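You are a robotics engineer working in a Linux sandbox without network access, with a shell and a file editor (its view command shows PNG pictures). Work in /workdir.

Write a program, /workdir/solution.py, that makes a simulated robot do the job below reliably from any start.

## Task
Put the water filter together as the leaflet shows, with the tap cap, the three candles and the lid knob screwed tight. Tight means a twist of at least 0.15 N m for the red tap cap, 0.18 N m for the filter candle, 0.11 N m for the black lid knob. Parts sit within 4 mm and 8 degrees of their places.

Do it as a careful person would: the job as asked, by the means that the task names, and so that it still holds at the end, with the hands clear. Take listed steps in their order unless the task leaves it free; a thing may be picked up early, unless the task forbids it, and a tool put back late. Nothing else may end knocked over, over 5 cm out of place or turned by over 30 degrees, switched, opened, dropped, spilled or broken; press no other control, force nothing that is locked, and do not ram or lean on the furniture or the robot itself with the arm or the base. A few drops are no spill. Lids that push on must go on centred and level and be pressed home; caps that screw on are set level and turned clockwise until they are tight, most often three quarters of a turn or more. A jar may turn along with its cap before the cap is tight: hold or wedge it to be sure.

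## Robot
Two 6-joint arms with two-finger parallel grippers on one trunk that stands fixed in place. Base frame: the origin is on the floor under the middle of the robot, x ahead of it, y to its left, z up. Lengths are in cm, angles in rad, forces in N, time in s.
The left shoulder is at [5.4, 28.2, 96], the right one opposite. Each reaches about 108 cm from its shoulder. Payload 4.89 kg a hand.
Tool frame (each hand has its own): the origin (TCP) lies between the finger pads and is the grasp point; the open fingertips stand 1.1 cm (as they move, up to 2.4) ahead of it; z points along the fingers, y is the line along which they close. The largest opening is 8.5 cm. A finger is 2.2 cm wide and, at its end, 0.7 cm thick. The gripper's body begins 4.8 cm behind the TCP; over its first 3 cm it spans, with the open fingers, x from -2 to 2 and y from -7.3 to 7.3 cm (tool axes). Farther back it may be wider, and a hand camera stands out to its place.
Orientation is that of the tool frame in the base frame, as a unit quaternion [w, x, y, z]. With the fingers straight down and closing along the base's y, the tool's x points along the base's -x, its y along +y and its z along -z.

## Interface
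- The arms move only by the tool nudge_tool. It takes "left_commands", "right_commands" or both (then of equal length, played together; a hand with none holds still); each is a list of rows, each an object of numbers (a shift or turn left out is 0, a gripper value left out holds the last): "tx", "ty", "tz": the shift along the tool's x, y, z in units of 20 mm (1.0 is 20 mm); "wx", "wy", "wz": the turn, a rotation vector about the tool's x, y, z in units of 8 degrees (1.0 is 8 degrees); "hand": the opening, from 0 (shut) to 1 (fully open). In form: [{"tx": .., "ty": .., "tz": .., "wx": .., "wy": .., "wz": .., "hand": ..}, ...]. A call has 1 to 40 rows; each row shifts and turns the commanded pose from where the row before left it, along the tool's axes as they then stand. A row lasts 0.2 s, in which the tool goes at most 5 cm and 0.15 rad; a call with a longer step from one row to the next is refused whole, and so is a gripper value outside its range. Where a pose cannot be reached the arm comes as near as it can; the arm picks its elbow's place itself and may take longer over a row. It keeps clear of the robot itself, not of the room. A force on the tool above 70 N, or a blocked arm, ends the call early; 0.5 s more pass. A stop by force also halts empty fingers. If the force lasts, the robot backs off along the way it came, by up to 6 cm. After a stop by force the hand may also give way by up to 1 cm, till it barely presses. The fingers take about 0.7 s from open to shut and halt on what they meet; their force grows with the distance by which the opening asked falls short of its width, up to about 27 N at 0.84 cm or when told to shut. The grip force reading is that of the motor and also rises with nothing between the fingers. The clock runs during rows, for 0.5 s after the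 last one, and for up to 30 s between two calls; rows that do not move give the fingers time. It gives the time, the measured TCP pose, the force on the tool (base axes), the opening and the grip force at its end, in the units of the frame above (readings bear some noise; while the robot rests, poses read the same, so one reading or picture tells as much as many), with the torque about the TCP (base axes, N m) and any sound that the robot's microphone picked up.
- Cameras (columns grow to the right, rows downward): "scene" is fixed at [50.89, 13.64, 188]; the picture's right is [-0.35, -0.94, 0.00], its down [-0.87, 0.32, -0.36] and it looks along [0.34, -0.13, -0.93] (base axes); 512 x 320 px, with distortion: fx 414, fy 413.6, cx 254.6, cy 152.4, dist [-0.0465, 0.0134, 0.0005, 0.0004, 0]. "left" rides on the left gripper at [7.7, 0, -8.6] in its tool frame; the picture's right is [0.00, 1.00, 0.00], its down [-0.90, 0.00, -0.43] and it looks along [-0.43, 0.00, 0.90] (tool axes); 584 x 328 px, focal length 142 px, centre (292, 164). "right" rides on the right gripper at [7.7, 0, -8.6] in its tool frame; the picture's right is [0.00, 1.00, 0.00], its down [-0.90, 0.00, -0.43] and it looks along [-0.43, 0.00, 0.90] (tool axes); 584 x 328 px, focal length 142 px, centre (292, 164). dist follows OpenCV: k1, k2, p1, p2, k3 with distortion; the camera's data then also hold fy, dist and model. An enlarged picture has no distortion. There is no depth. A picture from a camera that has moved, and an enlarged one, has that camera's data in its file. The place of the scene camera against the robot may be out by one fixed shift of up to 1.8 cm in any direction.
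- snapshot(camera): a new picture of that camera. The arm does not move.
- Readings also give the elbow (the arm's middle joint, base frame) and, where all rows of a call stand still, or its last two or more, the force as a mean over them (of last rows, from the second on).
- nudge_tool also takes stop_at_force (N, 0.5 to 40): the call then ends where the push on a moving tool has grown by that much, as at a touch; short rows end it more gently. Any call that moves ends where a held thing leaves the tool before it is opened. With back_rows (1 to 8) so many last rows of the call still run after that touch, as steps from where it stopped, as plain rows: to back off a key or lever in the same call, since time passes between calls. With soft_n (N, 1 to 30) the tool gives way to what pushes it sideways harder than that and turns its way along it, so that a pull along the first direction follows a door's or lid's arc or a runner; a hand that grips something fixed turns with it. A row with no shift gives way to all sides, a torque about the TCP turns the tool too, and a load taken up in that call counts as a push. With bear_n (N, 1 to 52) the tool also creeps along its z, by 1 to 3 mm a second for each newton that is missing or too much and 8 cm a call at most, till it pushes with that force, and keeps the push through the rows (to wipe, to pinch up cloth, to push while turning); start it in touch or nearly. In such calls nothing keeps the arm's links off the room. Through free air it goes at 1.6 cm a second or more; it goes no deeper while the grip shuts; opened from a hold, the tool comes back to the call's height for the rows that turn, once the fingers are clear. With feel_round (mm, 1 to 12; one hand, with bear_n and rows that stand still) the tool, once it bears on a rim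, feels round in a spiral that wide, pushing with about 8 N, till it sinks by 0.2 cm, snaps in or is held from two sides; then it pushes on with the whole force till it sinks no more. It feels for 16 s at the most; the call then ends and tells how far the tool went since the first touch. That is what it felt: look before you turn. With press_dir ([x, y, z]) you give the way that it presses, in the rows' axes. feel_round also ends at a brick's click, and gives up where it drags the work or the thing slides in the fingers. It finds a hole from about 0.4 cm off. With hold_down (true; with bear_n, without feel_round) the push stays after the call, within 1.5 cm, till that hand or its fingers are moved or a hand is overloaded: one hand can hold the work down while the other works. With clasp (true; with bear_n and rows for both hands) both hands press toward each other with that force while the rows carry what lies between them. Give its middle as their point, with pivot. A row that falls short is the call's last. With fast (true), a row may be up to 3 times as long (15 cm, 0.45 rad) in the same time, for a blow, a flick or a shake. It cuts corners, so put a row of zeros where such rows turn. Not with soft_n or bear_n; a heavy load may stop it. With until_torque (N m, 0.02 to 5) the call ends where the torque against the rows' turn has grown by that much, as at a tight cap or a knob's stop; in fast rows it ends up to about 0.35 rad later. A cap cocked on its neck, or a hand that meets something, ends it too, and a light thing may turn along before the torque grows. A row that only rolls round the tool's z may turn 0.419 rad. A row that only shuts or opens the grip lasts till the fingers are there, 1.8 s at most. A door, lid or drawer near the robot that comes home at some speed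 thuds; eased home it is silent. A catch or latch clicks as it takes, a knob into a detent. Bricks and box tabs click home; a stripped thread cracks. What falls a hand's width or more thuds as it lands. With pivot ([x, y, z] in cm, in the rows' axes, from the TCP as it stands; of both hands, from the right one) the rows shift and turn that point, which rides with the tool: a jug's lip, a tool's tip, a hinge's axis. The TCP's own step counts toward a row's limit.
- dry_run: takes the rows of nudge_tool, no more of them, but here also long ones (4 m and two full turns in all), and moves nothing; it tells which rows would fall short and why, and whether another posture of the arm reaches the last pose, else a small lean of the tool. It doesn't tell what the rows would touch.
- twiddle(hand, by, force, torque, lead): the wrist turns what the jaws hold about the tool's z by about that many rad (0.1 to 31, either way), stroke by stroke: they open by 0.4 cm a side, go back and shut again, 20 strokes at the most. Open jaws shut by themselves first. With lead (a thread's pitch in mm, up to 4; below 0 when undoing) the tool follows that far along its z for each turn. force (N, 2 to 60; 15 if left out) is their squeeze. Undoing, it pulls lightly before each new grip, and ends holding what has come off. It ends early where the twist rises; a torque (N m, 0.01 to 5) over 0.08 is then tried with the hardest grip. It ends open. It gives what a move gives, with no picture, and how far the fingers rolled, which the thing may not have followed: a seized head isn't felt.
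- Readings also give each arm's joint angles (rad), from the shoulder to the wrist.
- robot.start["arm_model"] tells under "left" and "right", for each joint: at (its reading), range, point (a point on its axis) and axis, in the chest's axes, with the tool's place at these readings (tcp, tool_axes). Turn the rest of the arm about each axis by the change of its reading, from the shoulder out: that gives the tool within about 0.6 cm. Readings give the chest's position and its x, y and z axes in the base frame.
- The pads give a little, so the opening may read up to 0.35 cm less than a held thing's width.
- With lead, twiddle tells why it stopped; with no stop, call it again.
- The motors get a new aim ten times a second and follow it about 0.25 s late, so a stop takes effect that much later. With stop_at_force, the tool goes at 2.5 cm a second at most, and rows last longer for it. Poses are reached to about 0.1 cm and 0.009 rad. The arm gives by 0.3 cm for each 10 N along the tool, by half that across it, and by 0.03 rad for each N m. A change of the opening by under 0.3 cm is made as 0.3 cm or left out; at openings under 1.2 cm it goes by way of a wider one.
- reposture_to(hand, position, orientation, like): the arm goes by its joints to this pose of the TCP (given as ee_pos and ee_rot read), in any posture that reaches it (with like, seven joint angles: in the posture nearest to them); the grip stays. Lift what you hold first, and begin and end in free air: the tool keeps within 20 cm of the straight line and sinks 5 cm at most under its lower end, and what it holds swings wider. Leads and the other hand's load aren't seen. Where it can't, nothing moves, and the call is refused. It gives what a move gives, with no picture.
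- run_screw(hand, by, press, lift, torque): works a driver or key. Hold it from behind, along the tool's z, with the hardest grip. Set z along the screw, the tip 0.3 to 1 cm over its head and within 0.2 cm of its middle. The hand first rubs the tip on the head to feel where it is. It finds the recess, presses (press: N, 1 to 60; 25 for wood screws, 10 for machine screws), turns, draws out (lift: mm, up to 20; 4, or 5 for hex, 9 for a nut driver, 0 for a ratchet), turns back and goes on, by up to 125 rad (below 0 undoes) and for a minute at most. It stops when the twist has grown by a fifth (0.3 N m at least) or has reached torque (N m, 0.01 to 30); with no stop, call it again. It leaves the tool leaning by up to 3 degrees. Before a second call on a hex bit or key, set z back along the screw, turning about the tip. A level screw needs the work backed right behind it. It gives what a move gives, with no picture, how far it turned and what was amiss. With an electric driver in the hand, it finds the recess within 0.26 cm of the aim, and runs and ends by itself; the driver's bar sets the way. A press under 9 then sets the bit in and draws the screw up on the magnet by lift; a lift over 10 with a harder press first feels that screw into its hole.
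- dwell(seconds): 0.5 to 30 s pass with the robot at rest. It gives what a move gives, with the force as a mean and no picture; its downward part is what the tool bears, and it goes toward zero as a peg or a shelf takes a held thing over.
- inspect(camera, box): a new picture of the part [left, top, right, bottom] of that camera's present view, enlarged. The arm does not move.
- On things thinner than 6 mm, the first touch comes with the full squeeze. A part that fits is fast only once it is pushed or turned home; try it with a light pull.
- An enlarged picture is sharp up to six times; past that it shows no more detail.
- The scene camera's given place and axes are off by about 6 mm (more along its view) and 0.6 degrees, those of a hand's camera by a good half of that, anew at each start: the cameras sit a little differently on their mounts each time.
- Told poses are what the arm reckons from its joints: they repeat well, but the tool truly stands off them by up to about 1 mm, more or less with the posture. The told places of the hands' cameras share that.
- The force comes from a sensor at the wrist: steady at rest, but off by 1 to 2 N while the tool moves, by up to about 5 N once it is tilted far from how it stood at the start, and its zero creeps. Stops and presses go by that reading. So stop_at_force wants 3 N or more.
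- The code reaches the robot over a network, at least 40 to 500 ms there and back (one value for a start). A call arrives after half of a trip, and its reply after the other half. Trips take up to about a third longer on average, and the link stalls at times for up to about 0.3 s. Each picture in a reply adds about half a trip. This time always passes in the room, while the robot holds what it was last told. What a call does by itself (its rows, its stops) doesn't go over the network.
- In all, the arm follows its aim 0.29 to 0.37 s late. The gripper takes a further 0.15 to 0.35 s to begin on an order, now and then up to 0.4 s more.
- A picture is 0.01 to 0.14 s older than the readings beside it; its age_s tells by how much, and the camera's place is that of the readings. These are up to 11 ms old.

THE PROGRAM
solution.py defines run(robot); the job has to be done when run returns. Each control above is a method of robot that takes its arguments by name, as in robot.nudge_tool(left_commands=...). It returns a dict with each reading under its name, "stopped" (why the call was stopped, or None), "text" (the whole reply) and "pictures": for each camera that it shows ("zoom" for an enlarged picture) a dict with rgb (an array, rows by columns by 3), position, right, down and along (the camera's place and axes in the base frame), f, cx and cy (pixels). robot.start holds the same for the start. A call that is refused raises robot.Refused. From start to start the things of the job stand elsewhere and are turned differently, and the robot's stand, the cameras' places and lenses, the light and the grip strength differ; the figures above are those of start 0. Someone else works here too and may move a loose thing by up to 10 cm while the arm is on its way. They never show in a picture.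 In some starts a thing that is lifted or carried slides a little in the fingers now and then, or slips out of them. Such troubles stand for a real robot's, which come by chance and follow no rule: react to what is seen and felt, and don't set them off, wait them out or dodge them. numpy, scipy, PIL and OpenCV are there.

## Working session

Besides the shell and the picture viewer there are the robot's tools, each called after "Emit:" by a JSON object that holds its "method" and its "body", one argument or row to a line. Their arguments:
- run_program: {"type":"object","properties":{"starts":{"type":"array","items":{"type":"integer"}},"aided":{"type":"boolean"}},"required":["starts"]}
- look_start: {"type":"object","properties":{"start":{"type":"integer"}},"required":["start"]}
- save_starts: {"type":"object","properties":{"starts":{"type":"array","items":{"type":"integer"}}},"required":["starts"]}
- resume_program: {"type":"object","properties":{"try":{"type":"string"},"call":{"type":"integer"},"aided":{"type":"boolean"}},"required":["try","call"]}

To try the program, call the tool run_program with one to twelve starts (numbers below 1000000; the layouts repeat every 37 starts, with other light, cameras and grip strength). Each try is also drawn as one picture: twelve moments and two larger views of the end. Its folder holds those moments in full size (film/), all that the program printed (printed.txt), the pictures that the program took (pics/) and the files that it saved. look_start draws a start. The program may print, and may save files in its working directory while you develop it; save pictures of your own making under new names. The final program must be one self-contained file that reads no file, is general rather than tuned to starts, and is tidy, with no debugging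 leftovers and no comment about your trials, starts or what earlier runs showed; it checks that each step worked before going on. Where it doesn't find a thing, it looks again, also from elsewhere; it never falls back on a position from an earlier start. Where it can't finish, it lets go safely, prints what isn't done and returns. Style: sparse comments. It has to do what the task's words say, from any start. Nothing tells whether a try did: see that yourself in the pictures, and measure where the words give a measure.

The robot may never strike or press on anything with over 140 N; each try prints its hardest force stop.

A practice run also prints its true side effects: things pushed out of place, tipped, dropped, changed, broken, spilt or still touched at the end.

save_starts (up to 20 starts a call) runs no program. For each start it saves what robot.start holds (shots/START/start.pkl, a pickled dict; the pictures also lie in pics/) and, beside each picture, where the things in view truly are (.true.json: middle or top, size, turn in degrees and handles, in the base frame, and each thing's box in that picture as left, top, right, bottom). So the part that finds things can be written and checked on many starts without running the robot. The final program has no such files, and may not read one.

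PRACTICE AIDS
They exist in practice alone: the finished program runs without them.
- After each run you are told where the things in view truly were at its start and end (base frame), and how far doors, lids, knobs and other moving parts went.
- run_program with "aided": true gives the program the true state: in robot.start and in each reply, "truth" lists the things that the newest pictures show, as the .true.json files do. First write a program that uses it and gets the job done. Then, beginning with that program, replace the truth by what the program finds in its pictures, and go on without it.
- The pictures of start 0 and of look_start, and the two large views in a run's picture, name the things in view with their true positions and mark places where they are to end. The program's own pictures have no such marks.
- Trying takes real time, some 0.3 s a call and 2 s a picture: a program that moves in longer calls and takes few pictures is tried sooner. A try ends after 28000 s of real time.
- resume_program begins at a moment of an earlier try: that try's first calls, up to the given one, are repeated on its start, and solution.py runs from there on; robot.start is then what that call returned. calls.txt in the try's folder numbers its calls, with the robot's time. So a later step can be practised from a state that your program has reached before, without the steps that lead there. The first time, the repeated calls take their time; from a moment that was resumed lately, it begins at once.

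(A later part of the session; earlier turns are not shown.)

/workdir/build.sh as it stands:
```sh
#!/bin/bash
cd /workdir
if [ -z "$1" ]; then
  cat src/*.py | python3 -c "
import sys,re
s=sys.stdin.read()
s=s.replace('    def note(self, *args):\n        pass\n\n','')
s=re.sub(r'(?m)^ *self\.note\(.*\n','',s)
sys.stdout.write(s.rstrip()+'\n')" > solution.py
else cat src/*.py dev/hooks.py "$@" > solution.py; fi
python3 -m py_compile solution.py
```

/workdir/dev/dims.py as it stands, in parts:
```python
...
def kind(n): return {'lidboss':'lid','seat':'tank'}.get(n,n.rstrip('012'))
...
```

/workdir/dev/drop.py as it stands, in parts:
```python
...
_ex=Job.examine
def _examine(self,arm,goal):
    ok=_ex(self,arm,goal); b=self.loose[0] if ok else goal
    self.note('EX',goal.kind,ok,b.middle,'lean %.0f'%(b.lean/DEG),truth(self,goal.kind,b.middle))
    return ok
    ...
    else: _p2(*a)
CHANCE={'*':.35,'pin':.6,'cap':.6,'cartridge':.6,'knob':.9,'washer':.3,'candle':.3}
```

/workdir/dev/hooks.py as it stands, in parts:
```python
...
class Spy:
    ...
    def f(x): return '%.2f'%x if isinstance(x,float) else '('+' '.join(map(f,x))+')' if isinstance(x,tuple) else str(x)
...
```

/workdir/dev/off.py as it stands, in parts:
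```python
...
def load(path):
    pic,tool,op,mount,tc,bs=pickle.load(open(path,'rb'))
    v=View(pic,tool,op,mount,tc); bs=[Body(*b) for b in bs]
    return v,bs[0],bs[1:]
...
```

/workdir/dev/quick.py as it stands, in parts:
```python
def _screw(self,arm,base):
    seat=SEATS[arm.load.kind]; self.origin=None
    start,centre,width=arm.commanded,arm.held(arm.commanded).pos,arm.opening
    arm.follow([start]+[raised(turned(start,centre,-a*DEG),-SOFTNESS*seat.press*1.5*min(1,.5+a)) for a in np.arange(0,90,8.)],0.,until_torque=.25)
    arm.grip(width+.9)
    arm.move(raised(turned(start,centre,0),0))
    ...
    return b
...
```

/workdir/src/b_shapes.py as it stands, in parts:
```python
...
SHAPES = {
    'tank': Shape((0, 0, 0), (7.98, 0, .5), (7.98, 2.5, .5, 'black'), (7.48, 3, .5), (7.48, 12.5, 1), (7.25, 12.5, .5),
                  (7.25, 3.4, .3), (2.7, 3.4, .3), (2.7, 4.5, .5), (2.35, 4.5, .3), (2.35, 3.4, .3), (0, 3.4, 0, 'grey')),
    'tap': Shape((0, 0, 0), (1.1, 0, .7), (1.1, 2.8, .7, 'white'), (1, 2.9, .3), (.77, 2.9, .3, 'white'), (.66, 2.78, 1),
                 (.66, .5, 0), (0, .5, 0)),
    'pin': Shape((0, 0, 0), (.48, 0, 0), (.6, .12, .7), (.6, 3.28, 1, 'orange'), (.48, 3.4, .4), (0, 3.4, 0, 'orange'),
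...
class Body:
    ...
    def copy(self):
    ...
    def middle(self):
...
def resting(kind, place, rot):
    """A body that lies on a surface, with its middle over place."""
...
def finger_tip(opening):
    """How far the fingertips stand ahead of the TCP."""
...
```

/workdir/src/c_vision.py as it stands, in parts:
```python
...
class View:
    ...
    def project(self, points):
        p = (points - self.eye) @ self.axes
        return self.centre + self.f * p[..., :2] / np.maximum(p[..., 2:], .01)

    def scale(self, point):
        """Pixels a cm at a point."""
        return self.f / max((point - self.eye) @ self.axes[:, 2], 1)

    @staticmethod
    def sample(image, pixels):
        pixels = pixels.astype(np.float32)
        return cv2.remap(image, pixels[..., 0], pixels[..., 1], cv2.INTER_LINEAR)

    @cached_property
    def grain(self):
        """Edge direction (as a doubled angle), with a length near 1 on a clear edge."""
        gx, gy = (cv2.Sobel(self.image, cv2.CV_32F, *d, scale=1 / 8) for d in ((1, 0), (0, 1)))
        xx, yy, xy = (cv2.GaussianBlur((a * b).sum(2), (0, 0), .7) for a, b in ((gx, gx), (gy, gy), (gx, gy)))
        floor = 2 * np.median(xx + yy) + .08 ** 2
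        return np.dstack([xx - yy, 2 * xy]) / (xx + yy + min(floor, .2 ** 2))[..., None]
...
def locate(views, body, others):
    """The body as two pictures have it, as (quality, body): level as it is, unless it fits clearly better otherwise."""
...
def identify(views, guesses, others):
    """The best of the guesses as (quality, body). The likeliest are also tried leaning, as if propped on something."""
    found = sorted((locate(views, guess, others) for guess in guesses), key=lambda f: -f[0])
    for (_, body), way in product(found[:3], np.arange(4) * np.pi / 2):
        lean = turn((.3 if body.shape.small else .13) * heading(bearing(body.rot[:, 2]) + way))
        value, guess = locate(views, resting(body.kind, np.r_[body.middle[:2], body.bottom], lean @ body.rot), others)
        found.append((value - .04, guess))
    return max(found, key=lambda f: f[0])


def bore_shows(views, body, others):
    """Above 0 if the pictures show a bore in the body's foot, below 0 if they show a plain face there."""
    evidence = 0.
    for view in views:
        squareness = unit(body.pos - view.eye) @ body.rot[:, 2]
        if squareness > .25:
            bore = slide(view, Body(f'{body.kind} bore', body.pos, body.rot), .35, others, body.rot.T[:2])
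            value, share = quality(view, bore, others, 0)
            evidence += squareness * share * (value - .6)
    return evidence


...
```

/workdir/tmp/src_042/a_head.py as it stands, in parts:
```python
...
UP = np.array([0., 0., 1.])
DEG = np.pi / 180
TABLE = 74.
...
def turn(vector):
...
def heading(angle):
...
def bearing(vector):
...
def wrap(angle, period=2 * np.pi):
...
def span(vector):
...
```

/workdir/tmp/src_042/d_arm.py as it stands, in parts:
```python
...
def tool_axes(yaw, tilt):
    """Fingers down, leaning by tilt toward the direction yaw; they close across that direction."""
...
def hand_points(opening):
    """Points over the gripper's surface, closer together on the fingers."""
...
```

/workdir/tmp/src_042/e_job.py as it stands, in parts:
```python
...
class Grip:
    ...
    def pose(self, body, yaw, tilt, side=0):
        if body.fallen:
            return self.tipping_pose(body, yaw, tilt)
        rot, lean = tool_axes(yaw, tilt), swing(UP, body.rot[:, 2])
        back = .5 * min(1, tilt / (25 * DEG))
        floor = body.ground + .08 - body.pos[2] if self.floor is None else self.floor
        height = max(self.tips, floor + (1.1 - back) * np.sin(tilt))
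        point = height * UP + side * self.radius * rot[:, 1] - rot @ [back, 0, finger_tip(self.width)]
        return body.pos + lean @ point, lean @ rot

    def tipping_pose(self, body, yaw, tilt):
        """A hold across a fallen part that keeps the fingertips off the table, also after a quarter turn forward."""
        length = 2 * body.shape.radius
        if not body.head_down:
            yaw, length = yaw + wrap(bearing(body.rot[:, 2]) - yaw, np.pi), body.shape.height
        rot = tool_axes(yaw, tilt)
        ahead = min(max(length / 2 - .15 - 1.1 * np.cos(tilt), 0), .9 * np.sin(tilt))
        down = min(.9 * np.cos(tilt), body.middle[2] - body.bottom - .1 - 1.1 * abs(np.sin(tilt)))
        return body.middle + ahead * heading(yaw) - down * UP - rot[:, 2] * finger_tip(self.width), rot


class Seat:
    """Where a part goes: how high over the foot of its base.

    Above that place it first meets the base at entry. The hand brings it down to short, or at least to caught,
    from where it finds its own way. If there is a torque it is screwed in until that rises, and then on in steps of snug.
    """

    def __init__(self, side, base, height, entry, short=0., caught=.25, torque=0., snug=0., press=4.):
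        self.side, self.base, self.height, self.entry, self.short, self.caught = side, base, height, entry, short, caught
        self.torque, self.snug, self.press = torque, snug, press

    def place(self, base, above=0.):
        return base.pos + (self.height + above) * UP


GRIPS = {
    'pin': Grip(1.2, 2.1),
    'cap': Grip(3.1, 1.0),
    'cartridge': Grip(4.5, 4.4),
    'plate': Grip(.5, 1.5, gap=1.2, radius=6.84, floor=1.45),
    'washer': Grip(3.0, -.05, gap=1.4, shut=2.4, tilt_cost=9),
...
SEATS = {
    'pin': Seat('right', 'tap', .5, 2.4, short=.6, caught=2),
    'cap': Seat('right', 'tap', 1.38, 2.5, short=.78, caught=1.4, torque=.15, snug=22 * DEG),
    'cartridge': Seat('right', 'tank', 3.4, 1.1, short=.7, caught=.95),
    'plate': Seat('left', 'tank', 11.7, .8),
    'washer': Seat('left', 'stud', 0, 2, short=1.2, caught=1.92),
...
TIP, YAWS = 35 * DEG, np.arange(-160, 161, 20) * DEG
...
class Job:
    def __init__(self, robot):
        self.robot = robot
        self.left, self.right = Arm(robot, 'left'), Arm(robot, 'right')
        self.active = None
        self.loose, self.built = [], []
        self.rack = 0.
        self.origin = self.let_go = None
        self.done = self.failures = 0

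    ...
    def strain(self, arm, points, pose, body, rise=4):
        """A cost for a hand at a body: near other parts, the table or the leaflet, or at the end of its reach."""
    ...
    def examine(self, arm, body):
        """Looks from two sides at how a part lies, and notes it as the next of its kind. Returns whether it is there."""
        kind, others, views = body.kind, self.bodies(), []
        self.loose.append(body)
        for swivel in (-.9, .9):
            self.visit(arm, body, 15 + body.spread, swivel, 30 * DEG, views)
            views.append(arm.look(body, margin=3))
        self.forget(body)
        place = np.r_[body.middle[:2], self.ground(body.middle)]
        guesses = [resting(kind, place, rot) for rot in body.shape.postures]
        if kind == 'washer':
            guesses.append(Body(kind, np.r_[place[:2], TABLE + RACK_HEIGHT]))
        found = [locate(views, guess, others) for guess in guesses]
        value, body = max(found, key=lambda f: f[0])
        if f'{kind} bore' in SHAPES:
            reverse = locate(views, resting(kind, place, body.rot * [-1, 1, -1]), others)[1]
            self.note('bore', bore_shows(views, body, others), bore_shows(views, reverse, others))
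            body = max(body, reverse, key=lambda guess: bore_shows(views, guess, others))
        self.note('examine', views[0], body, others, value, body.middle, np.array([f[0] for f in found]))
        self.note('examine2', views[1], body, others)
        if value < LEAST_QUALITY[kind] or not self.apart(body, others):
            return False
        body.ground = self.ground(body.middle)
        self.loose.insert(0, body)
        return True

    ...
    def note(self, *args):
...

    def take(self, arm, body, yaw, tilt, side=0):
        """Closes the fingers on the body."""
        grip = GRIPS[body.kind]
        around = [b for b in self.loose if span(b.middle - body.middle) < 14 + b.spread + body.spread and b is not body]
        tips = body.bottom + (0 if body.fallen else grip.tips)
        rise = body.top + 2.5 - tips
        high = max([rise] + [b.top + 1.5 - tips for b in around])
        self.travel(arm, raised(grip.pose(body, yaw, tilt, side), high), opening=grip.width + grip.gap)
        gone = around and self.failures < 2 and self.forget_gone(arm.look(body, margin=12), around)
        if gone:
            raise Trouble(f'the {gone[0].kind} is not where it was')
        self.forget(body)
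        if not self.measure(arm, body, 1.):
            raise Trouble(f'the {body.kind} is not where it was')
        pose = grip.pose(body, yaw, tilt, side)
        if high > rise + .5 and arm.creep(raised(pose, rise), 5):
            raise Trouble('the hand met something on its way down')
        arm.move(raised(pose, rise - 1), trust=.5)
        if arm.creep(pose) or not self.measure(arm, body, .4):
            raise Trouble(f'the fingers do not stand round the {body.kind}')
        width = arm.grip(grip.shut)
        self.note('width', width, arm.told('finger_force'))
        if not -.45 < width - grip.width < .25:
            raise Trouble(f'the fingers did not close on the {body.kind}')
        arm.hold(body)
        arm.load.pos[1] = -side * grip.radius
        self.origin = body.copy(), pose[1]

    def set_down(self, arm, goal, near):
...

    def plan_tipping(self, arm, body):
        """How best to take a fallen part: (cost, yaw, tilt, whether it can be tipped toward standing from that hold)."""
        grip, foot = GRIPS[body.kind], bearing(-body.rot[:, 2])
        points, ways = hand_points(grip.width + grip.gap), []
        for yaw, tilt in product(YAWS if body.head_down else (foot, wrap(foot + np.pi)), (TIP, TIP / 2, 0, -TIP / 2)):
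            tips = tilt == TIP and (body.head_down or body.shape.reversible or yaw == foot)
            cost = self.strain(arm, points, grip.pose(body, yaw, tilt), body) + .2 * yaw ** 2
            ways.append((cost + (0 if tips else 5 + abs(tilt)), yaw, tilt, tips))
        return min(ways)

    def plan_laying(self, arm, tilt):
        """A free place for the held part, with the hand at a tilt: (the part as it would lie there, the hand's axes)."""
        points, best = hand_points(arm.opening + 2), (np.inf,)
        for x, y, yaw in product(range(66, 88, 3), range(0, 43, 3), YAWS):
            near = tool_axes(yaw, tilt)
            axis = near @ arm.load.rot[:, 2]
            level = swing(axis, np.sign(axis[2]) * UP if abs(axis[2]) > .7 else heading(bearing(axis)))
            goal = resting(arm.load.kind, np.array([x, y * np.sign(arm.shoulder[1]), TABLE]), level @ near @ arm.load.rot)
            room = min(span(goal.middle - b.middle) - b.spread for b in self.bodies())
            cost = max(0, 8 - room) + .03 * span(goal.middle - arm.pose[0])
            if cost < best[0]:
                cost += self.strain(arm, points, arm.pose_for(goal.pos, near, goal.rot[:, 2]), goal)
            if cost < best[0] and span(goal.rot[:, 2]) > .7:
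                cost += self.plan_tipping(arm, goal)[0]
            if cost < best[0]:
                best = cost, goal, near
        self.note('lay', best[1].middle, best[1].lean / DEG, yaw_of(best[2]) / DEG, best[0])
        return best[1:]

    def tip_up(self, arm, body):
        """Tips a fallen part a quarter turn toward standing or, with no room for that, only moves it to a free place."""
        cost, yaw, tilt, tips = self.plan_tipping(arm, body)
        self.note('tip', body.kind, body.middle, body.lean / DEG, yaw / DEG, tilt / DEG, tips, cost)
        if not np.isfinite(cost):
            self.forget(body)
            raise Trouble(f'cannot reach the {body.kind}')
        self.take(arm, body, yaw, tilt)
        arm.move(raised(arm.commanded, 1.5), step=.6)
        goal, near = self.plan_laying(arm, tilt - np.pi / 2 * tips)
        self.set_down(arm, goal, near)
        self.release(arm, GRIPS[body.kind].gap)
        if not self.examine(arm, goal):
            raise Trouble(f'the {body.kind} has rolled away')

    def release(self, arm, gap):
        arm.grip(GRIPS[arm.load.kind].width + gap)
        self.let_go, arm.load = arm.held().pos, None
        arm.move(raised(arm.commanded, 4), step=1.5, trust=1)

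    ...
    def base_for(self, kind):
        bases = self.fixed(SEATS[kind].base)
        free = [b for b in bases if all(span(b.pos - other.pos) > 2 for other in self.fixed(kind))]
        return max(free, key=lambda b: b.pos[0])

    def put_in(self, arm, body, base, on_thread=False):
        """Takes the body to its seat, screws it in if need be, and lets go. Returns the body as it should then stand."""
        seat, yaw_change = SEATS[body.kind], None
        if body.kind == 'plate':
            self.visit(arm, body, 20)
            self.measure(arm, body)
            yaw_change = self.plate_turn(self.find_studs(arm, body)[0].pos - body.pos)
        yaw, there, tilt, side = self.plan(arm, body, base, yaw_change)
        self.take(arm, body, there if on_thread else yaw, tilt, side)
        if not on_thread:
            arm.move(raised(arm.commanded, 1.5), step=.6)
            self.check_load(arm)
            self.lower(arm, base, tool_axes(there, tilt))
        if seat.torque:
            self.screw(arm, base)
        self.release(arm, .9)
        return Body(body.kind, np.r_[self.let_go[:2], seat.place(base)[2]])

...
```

```bash
cd /workdir && python3 - <<'E'
s=open('src/c_vision.py').read()
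old=s[s.index("    found = sorted((locate(views, guess"):s.index("def bore_shows")]
new='''    found = [locate(views, guess, others) for guess in guesses]
    for count in (3, 1):
        for (_, body), way in product(sorted(found, key=lambda f: -f[0])[:count], np.arange(4) * np.pi / 2):
            lean = turn((.1 if body.shape.small else .04) * count * heading(bearing(body.rot[:, 2]) + way))
            value, guess = locate(views, resting(body.kind, np.r_[body.middle[:2], body.bottom], lean @ body.rot), others)
            found.append((value - .04, guess))
    return max(found, key=lambda f: f[0])


'''
s=s.replace(old,new)
open('src/c_vision.py','w').write(s)

s=open('src/e_job.py').read()
s=s.replace("""        if body.fallen:
            return self.tipping_pose(body, yaw, tilt)
""","")
old=s[s.index("    def tipping_pose"):s.index("class Seat:")]
new='''
class LowGrip(Grip):
    """A hold on a fallen part, across it or by its ends. The fingertips stay off the table, also after a quarter turn."""

    def __init__(self, body, by_ends=False, along=0.):
        usual = GRIPS[body.kind]
        super().__init__(body.shape.height if by_ends else usual.width, 0, 1.2, shut=0 if by_ends else usual.shut)
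        self.by_ends, self.along = by_ends, along

    def pose(self, body, yaw, tilt, side=0):
        if not body.head_down:
            yaw += wrap(bearing(body.rot[:, 2]) + self.by_ends * np.pi / 2 - yaw, np.pi)
        length = 2 * body.shape.radius if body.head_down or self.by_ends else body.shape.height
        rot = tool_axes(yaw, tilt)
        ahead = min(max(length / 2 - .15 - 1.1 * np.cos(tilt), 0), .9 * np.sin(tilt))
        down = min(.9 * np.cos(tilt), body.middle[2] - body.bottom - .1 - 1.1 * abs(np.sin(tilt)))
        point = body.middle + self.along * body.rot[:, 2] + ahead * heading(yaw) - down * UP
        return point - rot[:, 2] * finger_tip(self.width), rot


'''
s=s.replace(old,new)
s=s.replace("self.origin = self.let_go = None\n        self.done","self.grip = self.origin = self.let_go = None\n        self.done")
# examine
old=s[s.index("        found = [locate(views, guess, others) for guess in guesses]"):s.index("        if f'{kind} bore' in SHAPES")]
s=s.replace(old,"        value, body = identify(views, guesses, others)\n")
s=s.replace("value, body.middle, np.array([f[0] for f in found]))","value, body.middle)")
s=s.replace('''        """Looks from two sides at how a part lies, and notes it as the next of its kind. Returns whether it is there."""''','''        """Looks from two sides at how a part lies. Returns whether it is there.

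        Of its kind it will be taken first if it lies on another part, else last.
        """''')
s=s.replace("        self.loose.insert(0, body)\n        return True","        self.loose.insert(0 if body.ground > TABLE else len(self.loose), body)\n        return True")
# take
s=s.replace('''    def take(self, arm, body, yaw, tilt, side=0):
        """Closes the fingers on the body."""
        grip = GRIPS[body.kind]
''','''    def take(self, arm, body, grip, yaw, tilt, side=0):
        """Closes the fingers on the body."""
''')
s=s.replace("tips = body.bottom + (0 if body.fallen else grip.tips)","tips = body.bottom + grip.tips")
s=s.replace("        self.origin = body.copy(), pose[1]\n","        self.grip, self.origin = grip, (body.copy(), pose[1])\n")
s=s.replace("self.take(arm, body, there if on_thread else yaw, tilt, side)","self.take(arm, body, GRIPS[body.kind], there if on_thread else yaw, tilt, side)")
old=s[s.index("    def plan_tipping"):s.index("    def plan_laying")]
new='''    def plan_tipping(self, arm, body, any_way=True):
        """How best to take a fallen part: (cost, grip, yaw, tilt, whether that hold lets it be tipped toward standing)."""
        foot, ways = bearing(-body.rot[:, 2]), []
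        holds = [(LowGrip(body), YAWS if body.head_down else (foot, foot + np.pi))]
        if any_way and not body.head_down:
            holds += [(LowGrip(body, along=share * body.shape.height), (foot, foot + np.pi)) for share in (-.3, -.15, .15, .3)]
            holds.append((LowGrip(body, by_ends=True), (foot - np.pi / 2, foot + np.pi / 2)))
        for grip, yaws in holds:
            points = hand_points(grip.width + grip.gap)
            for yaw, tilt in product(wrap(np.array(yaws)), TIP * np.array([1, .5, 0, -.5, -1])):
                tips = grip is holds[0][0] and tilt == TIP and (body.head_down or body.shape.reversible or np.cos(yaw - foot) > 0)
                cost = self.strain(arm, points, grip.pose(body, yaw, tilt), body) + .2 * yaw ** 2
                ways.append((cost + (0 if tips else 5 + abs(tilt) + abs(grip.along) + grip.by_ends), grip, yaw, tilt, tips))
        return min(ways, key=lambda way: way[0])

'''
s=s.replace(old,new)
s=s.replace("cost += self.plan_tipping(arm, goal)[0]","cost += self.plan_tipping(arm, goal, any_way=False)[0]")
s=s.replace("""        cost, yaw, tilt, tips = self.plan_tipping(arm, body)
        self.note('tip', body.kind, body.middle, body.lean / DEG, yaw / DEG, tilt / DEG, tips, cost)""","""        cost, grip, yaw, tilt, tips = self.plan_tipping(arm, body)
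        self.note('tip', body.kind, body.middle, body.lean / DEG, yaw / DEG, tilt / DEG, tips, cost, grip.by_ends, grip.along)""")
s=s.replace("        self.take(arm, body, yaw, tilt)\n","        self.take(arm, body, grip, yaw, tilt)\n")
s=s.replace("self.release(arm, GRIPS[body.kind].gap)","self.release(arm, grip.gap)")
s=s.replace("arm.grip(GRIPS[arm.load.kind].width + gap)","arm.grip(self.grip.width + gap)")
s=s.replace("""    @staticmethod
    def holds(arm):
        grip = GRIPS[arm.load.kind]
        return max(grip.width - .5, grip.shut + .12) < arm.opening < grip.width + .5""","""    def holds(self, arm):
        return max(self.grip.width - .5, self.grip.shut + .12) < arm.opening < self.grip.width + .5""")
s=s.replace("""        return max(free, key=lambda b: b.pos[0])""","""        return max(free, key=lambda b: span(b.pos - getattr(self, SEATS[kind].side).shoulder))""")
open('src/e_job.py','w').write(s)

s=open('dev/drop.py').read()
s=s.replace("b=self.loose[0] if ok else goal","b=([x for x in self.loose if x not in before] or [goal])[0]").replace("    ok=_ex(self,arm,goal)","    before=list(self.loose); ok=_ex(self,arm,goal)")
s=s.replace("CHANCE={'*':.35,'pin':.6,'cap':.6,'cartridge':.6,'knob':.9,'washer':.3,'candle':.3}","CHANCE={'*':.25,'pin':.6,'cap':.6,'cartridge':.3,'knob':.9,'washer':.25,'candle':.4,'lid':.6,'sieve':.6}")
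open('dev/drop.py','w').write(s)
E
python3 tmp/t_ident.py | head -11; sed -n 1,40p src/e_job.py | head -5; grep -n "def plan_laying" -A22 src/e_job.py
```

```text
042_start3 519 0.64 [ 89.707 -20.747  76.961] lean 73 t 11.3 EX candle False [ 89.34 -20.92  76.13] lean 90 truth [89.7, -20.7, 77.0] tilt 73
042_start3 523 0.64 [ 89.738 -20.755  76.961] lean 73 t 10.5 EX candle False [ 87.04 -20.55  77.93] lean 0 truth [89.7, -20.7, 77.0] tilt 73
042_start3 810 0.27 [ 89.33  -19.978  76.13 ] lean 90 t 11.5 EX candle False [ 89.26 -20.94  76.13] lean 90 truth [89.7, -20.7, 77.0] tilt 73
042_start15 579 0.91 [78.83  15.869 75.354] lean 7 t 3.9 EX ring True [78.49 16.08 75.24] lean 3 truth [78.9, 15.7, 75.3] tilt 6
042_start15 598 0.90 [78.398 16.073 75.285] lean 7 t 3.8 EX ring True [78.21 16.45 74.68] lean 1 truth [78.4, 15.9, 75.4] tilt 7
042_start15 616 0.78 [78.407 16.271 74.83 ] lean 2 t 3.8 EX ring True [78.54 16.18 75.59] lean 4 truth [78.5, 16.1, 75.4] tilt 7
042_start0 325 0.64 [88.725 -1.31  88.8  ] lean 90 t 11.2 EX candle True [88.72 -1.31 88.8 ] lean 90 truth [88.7, -1.3, 88.8] tilt 90
042_start0 350 0.63 [88.802 -1.338 88.8  ] lean 90 t 11.4 EX candle True [88.6  -1.19 88.8 ] lean 90 truth [88.8, -1.3, 88.8] tilt 90
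042_start12 351 0.77 [ 74.629 -10.054  75.8  ] lean 90 t 11.1 EX candle True [ 74.63 -10.05  75.8 ] lean 90 truth [74.6, -10.0, 75.8] tilt 90
042_start6 213 0.80 [85.655 21.565 74.25 ] lean 0 t 7.9 EX washer True [85.65 21.57 74.25] lean 0 truth [85.8, 21.5, 74.2] tilt 180
042_start8 467 0.71 [ 76.487 -19.039  75.8  ] lean 90 t 11.1 EX candle True [ 76.49 -19.04  75.8 ] lean 90 truth [76.5, -19.1, 75.8] tilt 90
# ---------------------------------------------------------------- the job

class Grip:
    """How a part is held: the width, the radius at which that lies, and how low the fingertips come."""

505:    def plan_laying(self, arm, tilt):
506-        """A free place for the held part, with the hand at a tilt: (the part as it would lie there, the hand's axes)."""
507-        points, best = hand_points(arm.opening + 2), (np.inf,)
508-        for x, y, yaw in product(range(66, 88, 3), range(0, 43, 3), YAWS):
509-            near = tool_axes(yaw, tilt)
510-            axis = near @ arm.load.rot[:, 2]
511-            level = swing(axis, np.sign(axis[2]) * UP if abs(axis[2]) > .7 else heading(bearing(axis)))
512-            goal = resting(arm.load.kind, np.array([x, y * np.sign(arm.shoulder[1]), TABLE]), level @ near @ arm.load.rot)
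513-            room = min(span(goal.middle - b.middle) - b.spread for b in self.bodies())
514-            cost = max(0, 8 - room) + .03 * span(goal.middle - arm.pose[0])
515-            if cost < best[0]:
516-                cost += self.strain(arm, points, arm.pose_for(goal.pos, near, goal.rot[:, 2]), goal)
517-            if cost < best[0] and span(goal.rot[:, 2]) > .7:
518-                cost += self.plan_tipping(arm, goal, any_way=False)[0]
519-            if cost < best[0]:
520-                best = cost, goal, near
521-        self.note('lay', best[1].middle, best[1].lean / DEG, yaw_of(best[2]) / DEG, best[0])
522-        return best[1:]
523-
524-    def tip_up(self, arm, body):
525-        """Tips a fallen part a quarter turn toward standing or, with no room for that, only moves it to a free place."""
526-        cost, grip, yaw, tilt, tips = self.plan_tipping(arm, body)
527-        self.note('tip', body.kind, body.middle, body.lean / DEG, yaw / DEG, tilt / DEG, tips, cost, grip.by_ends, grip.along)
```

```bash
cd /workdir && ./build.sh dev/quick.py dev/drop.py
```

```text
(no output)
```

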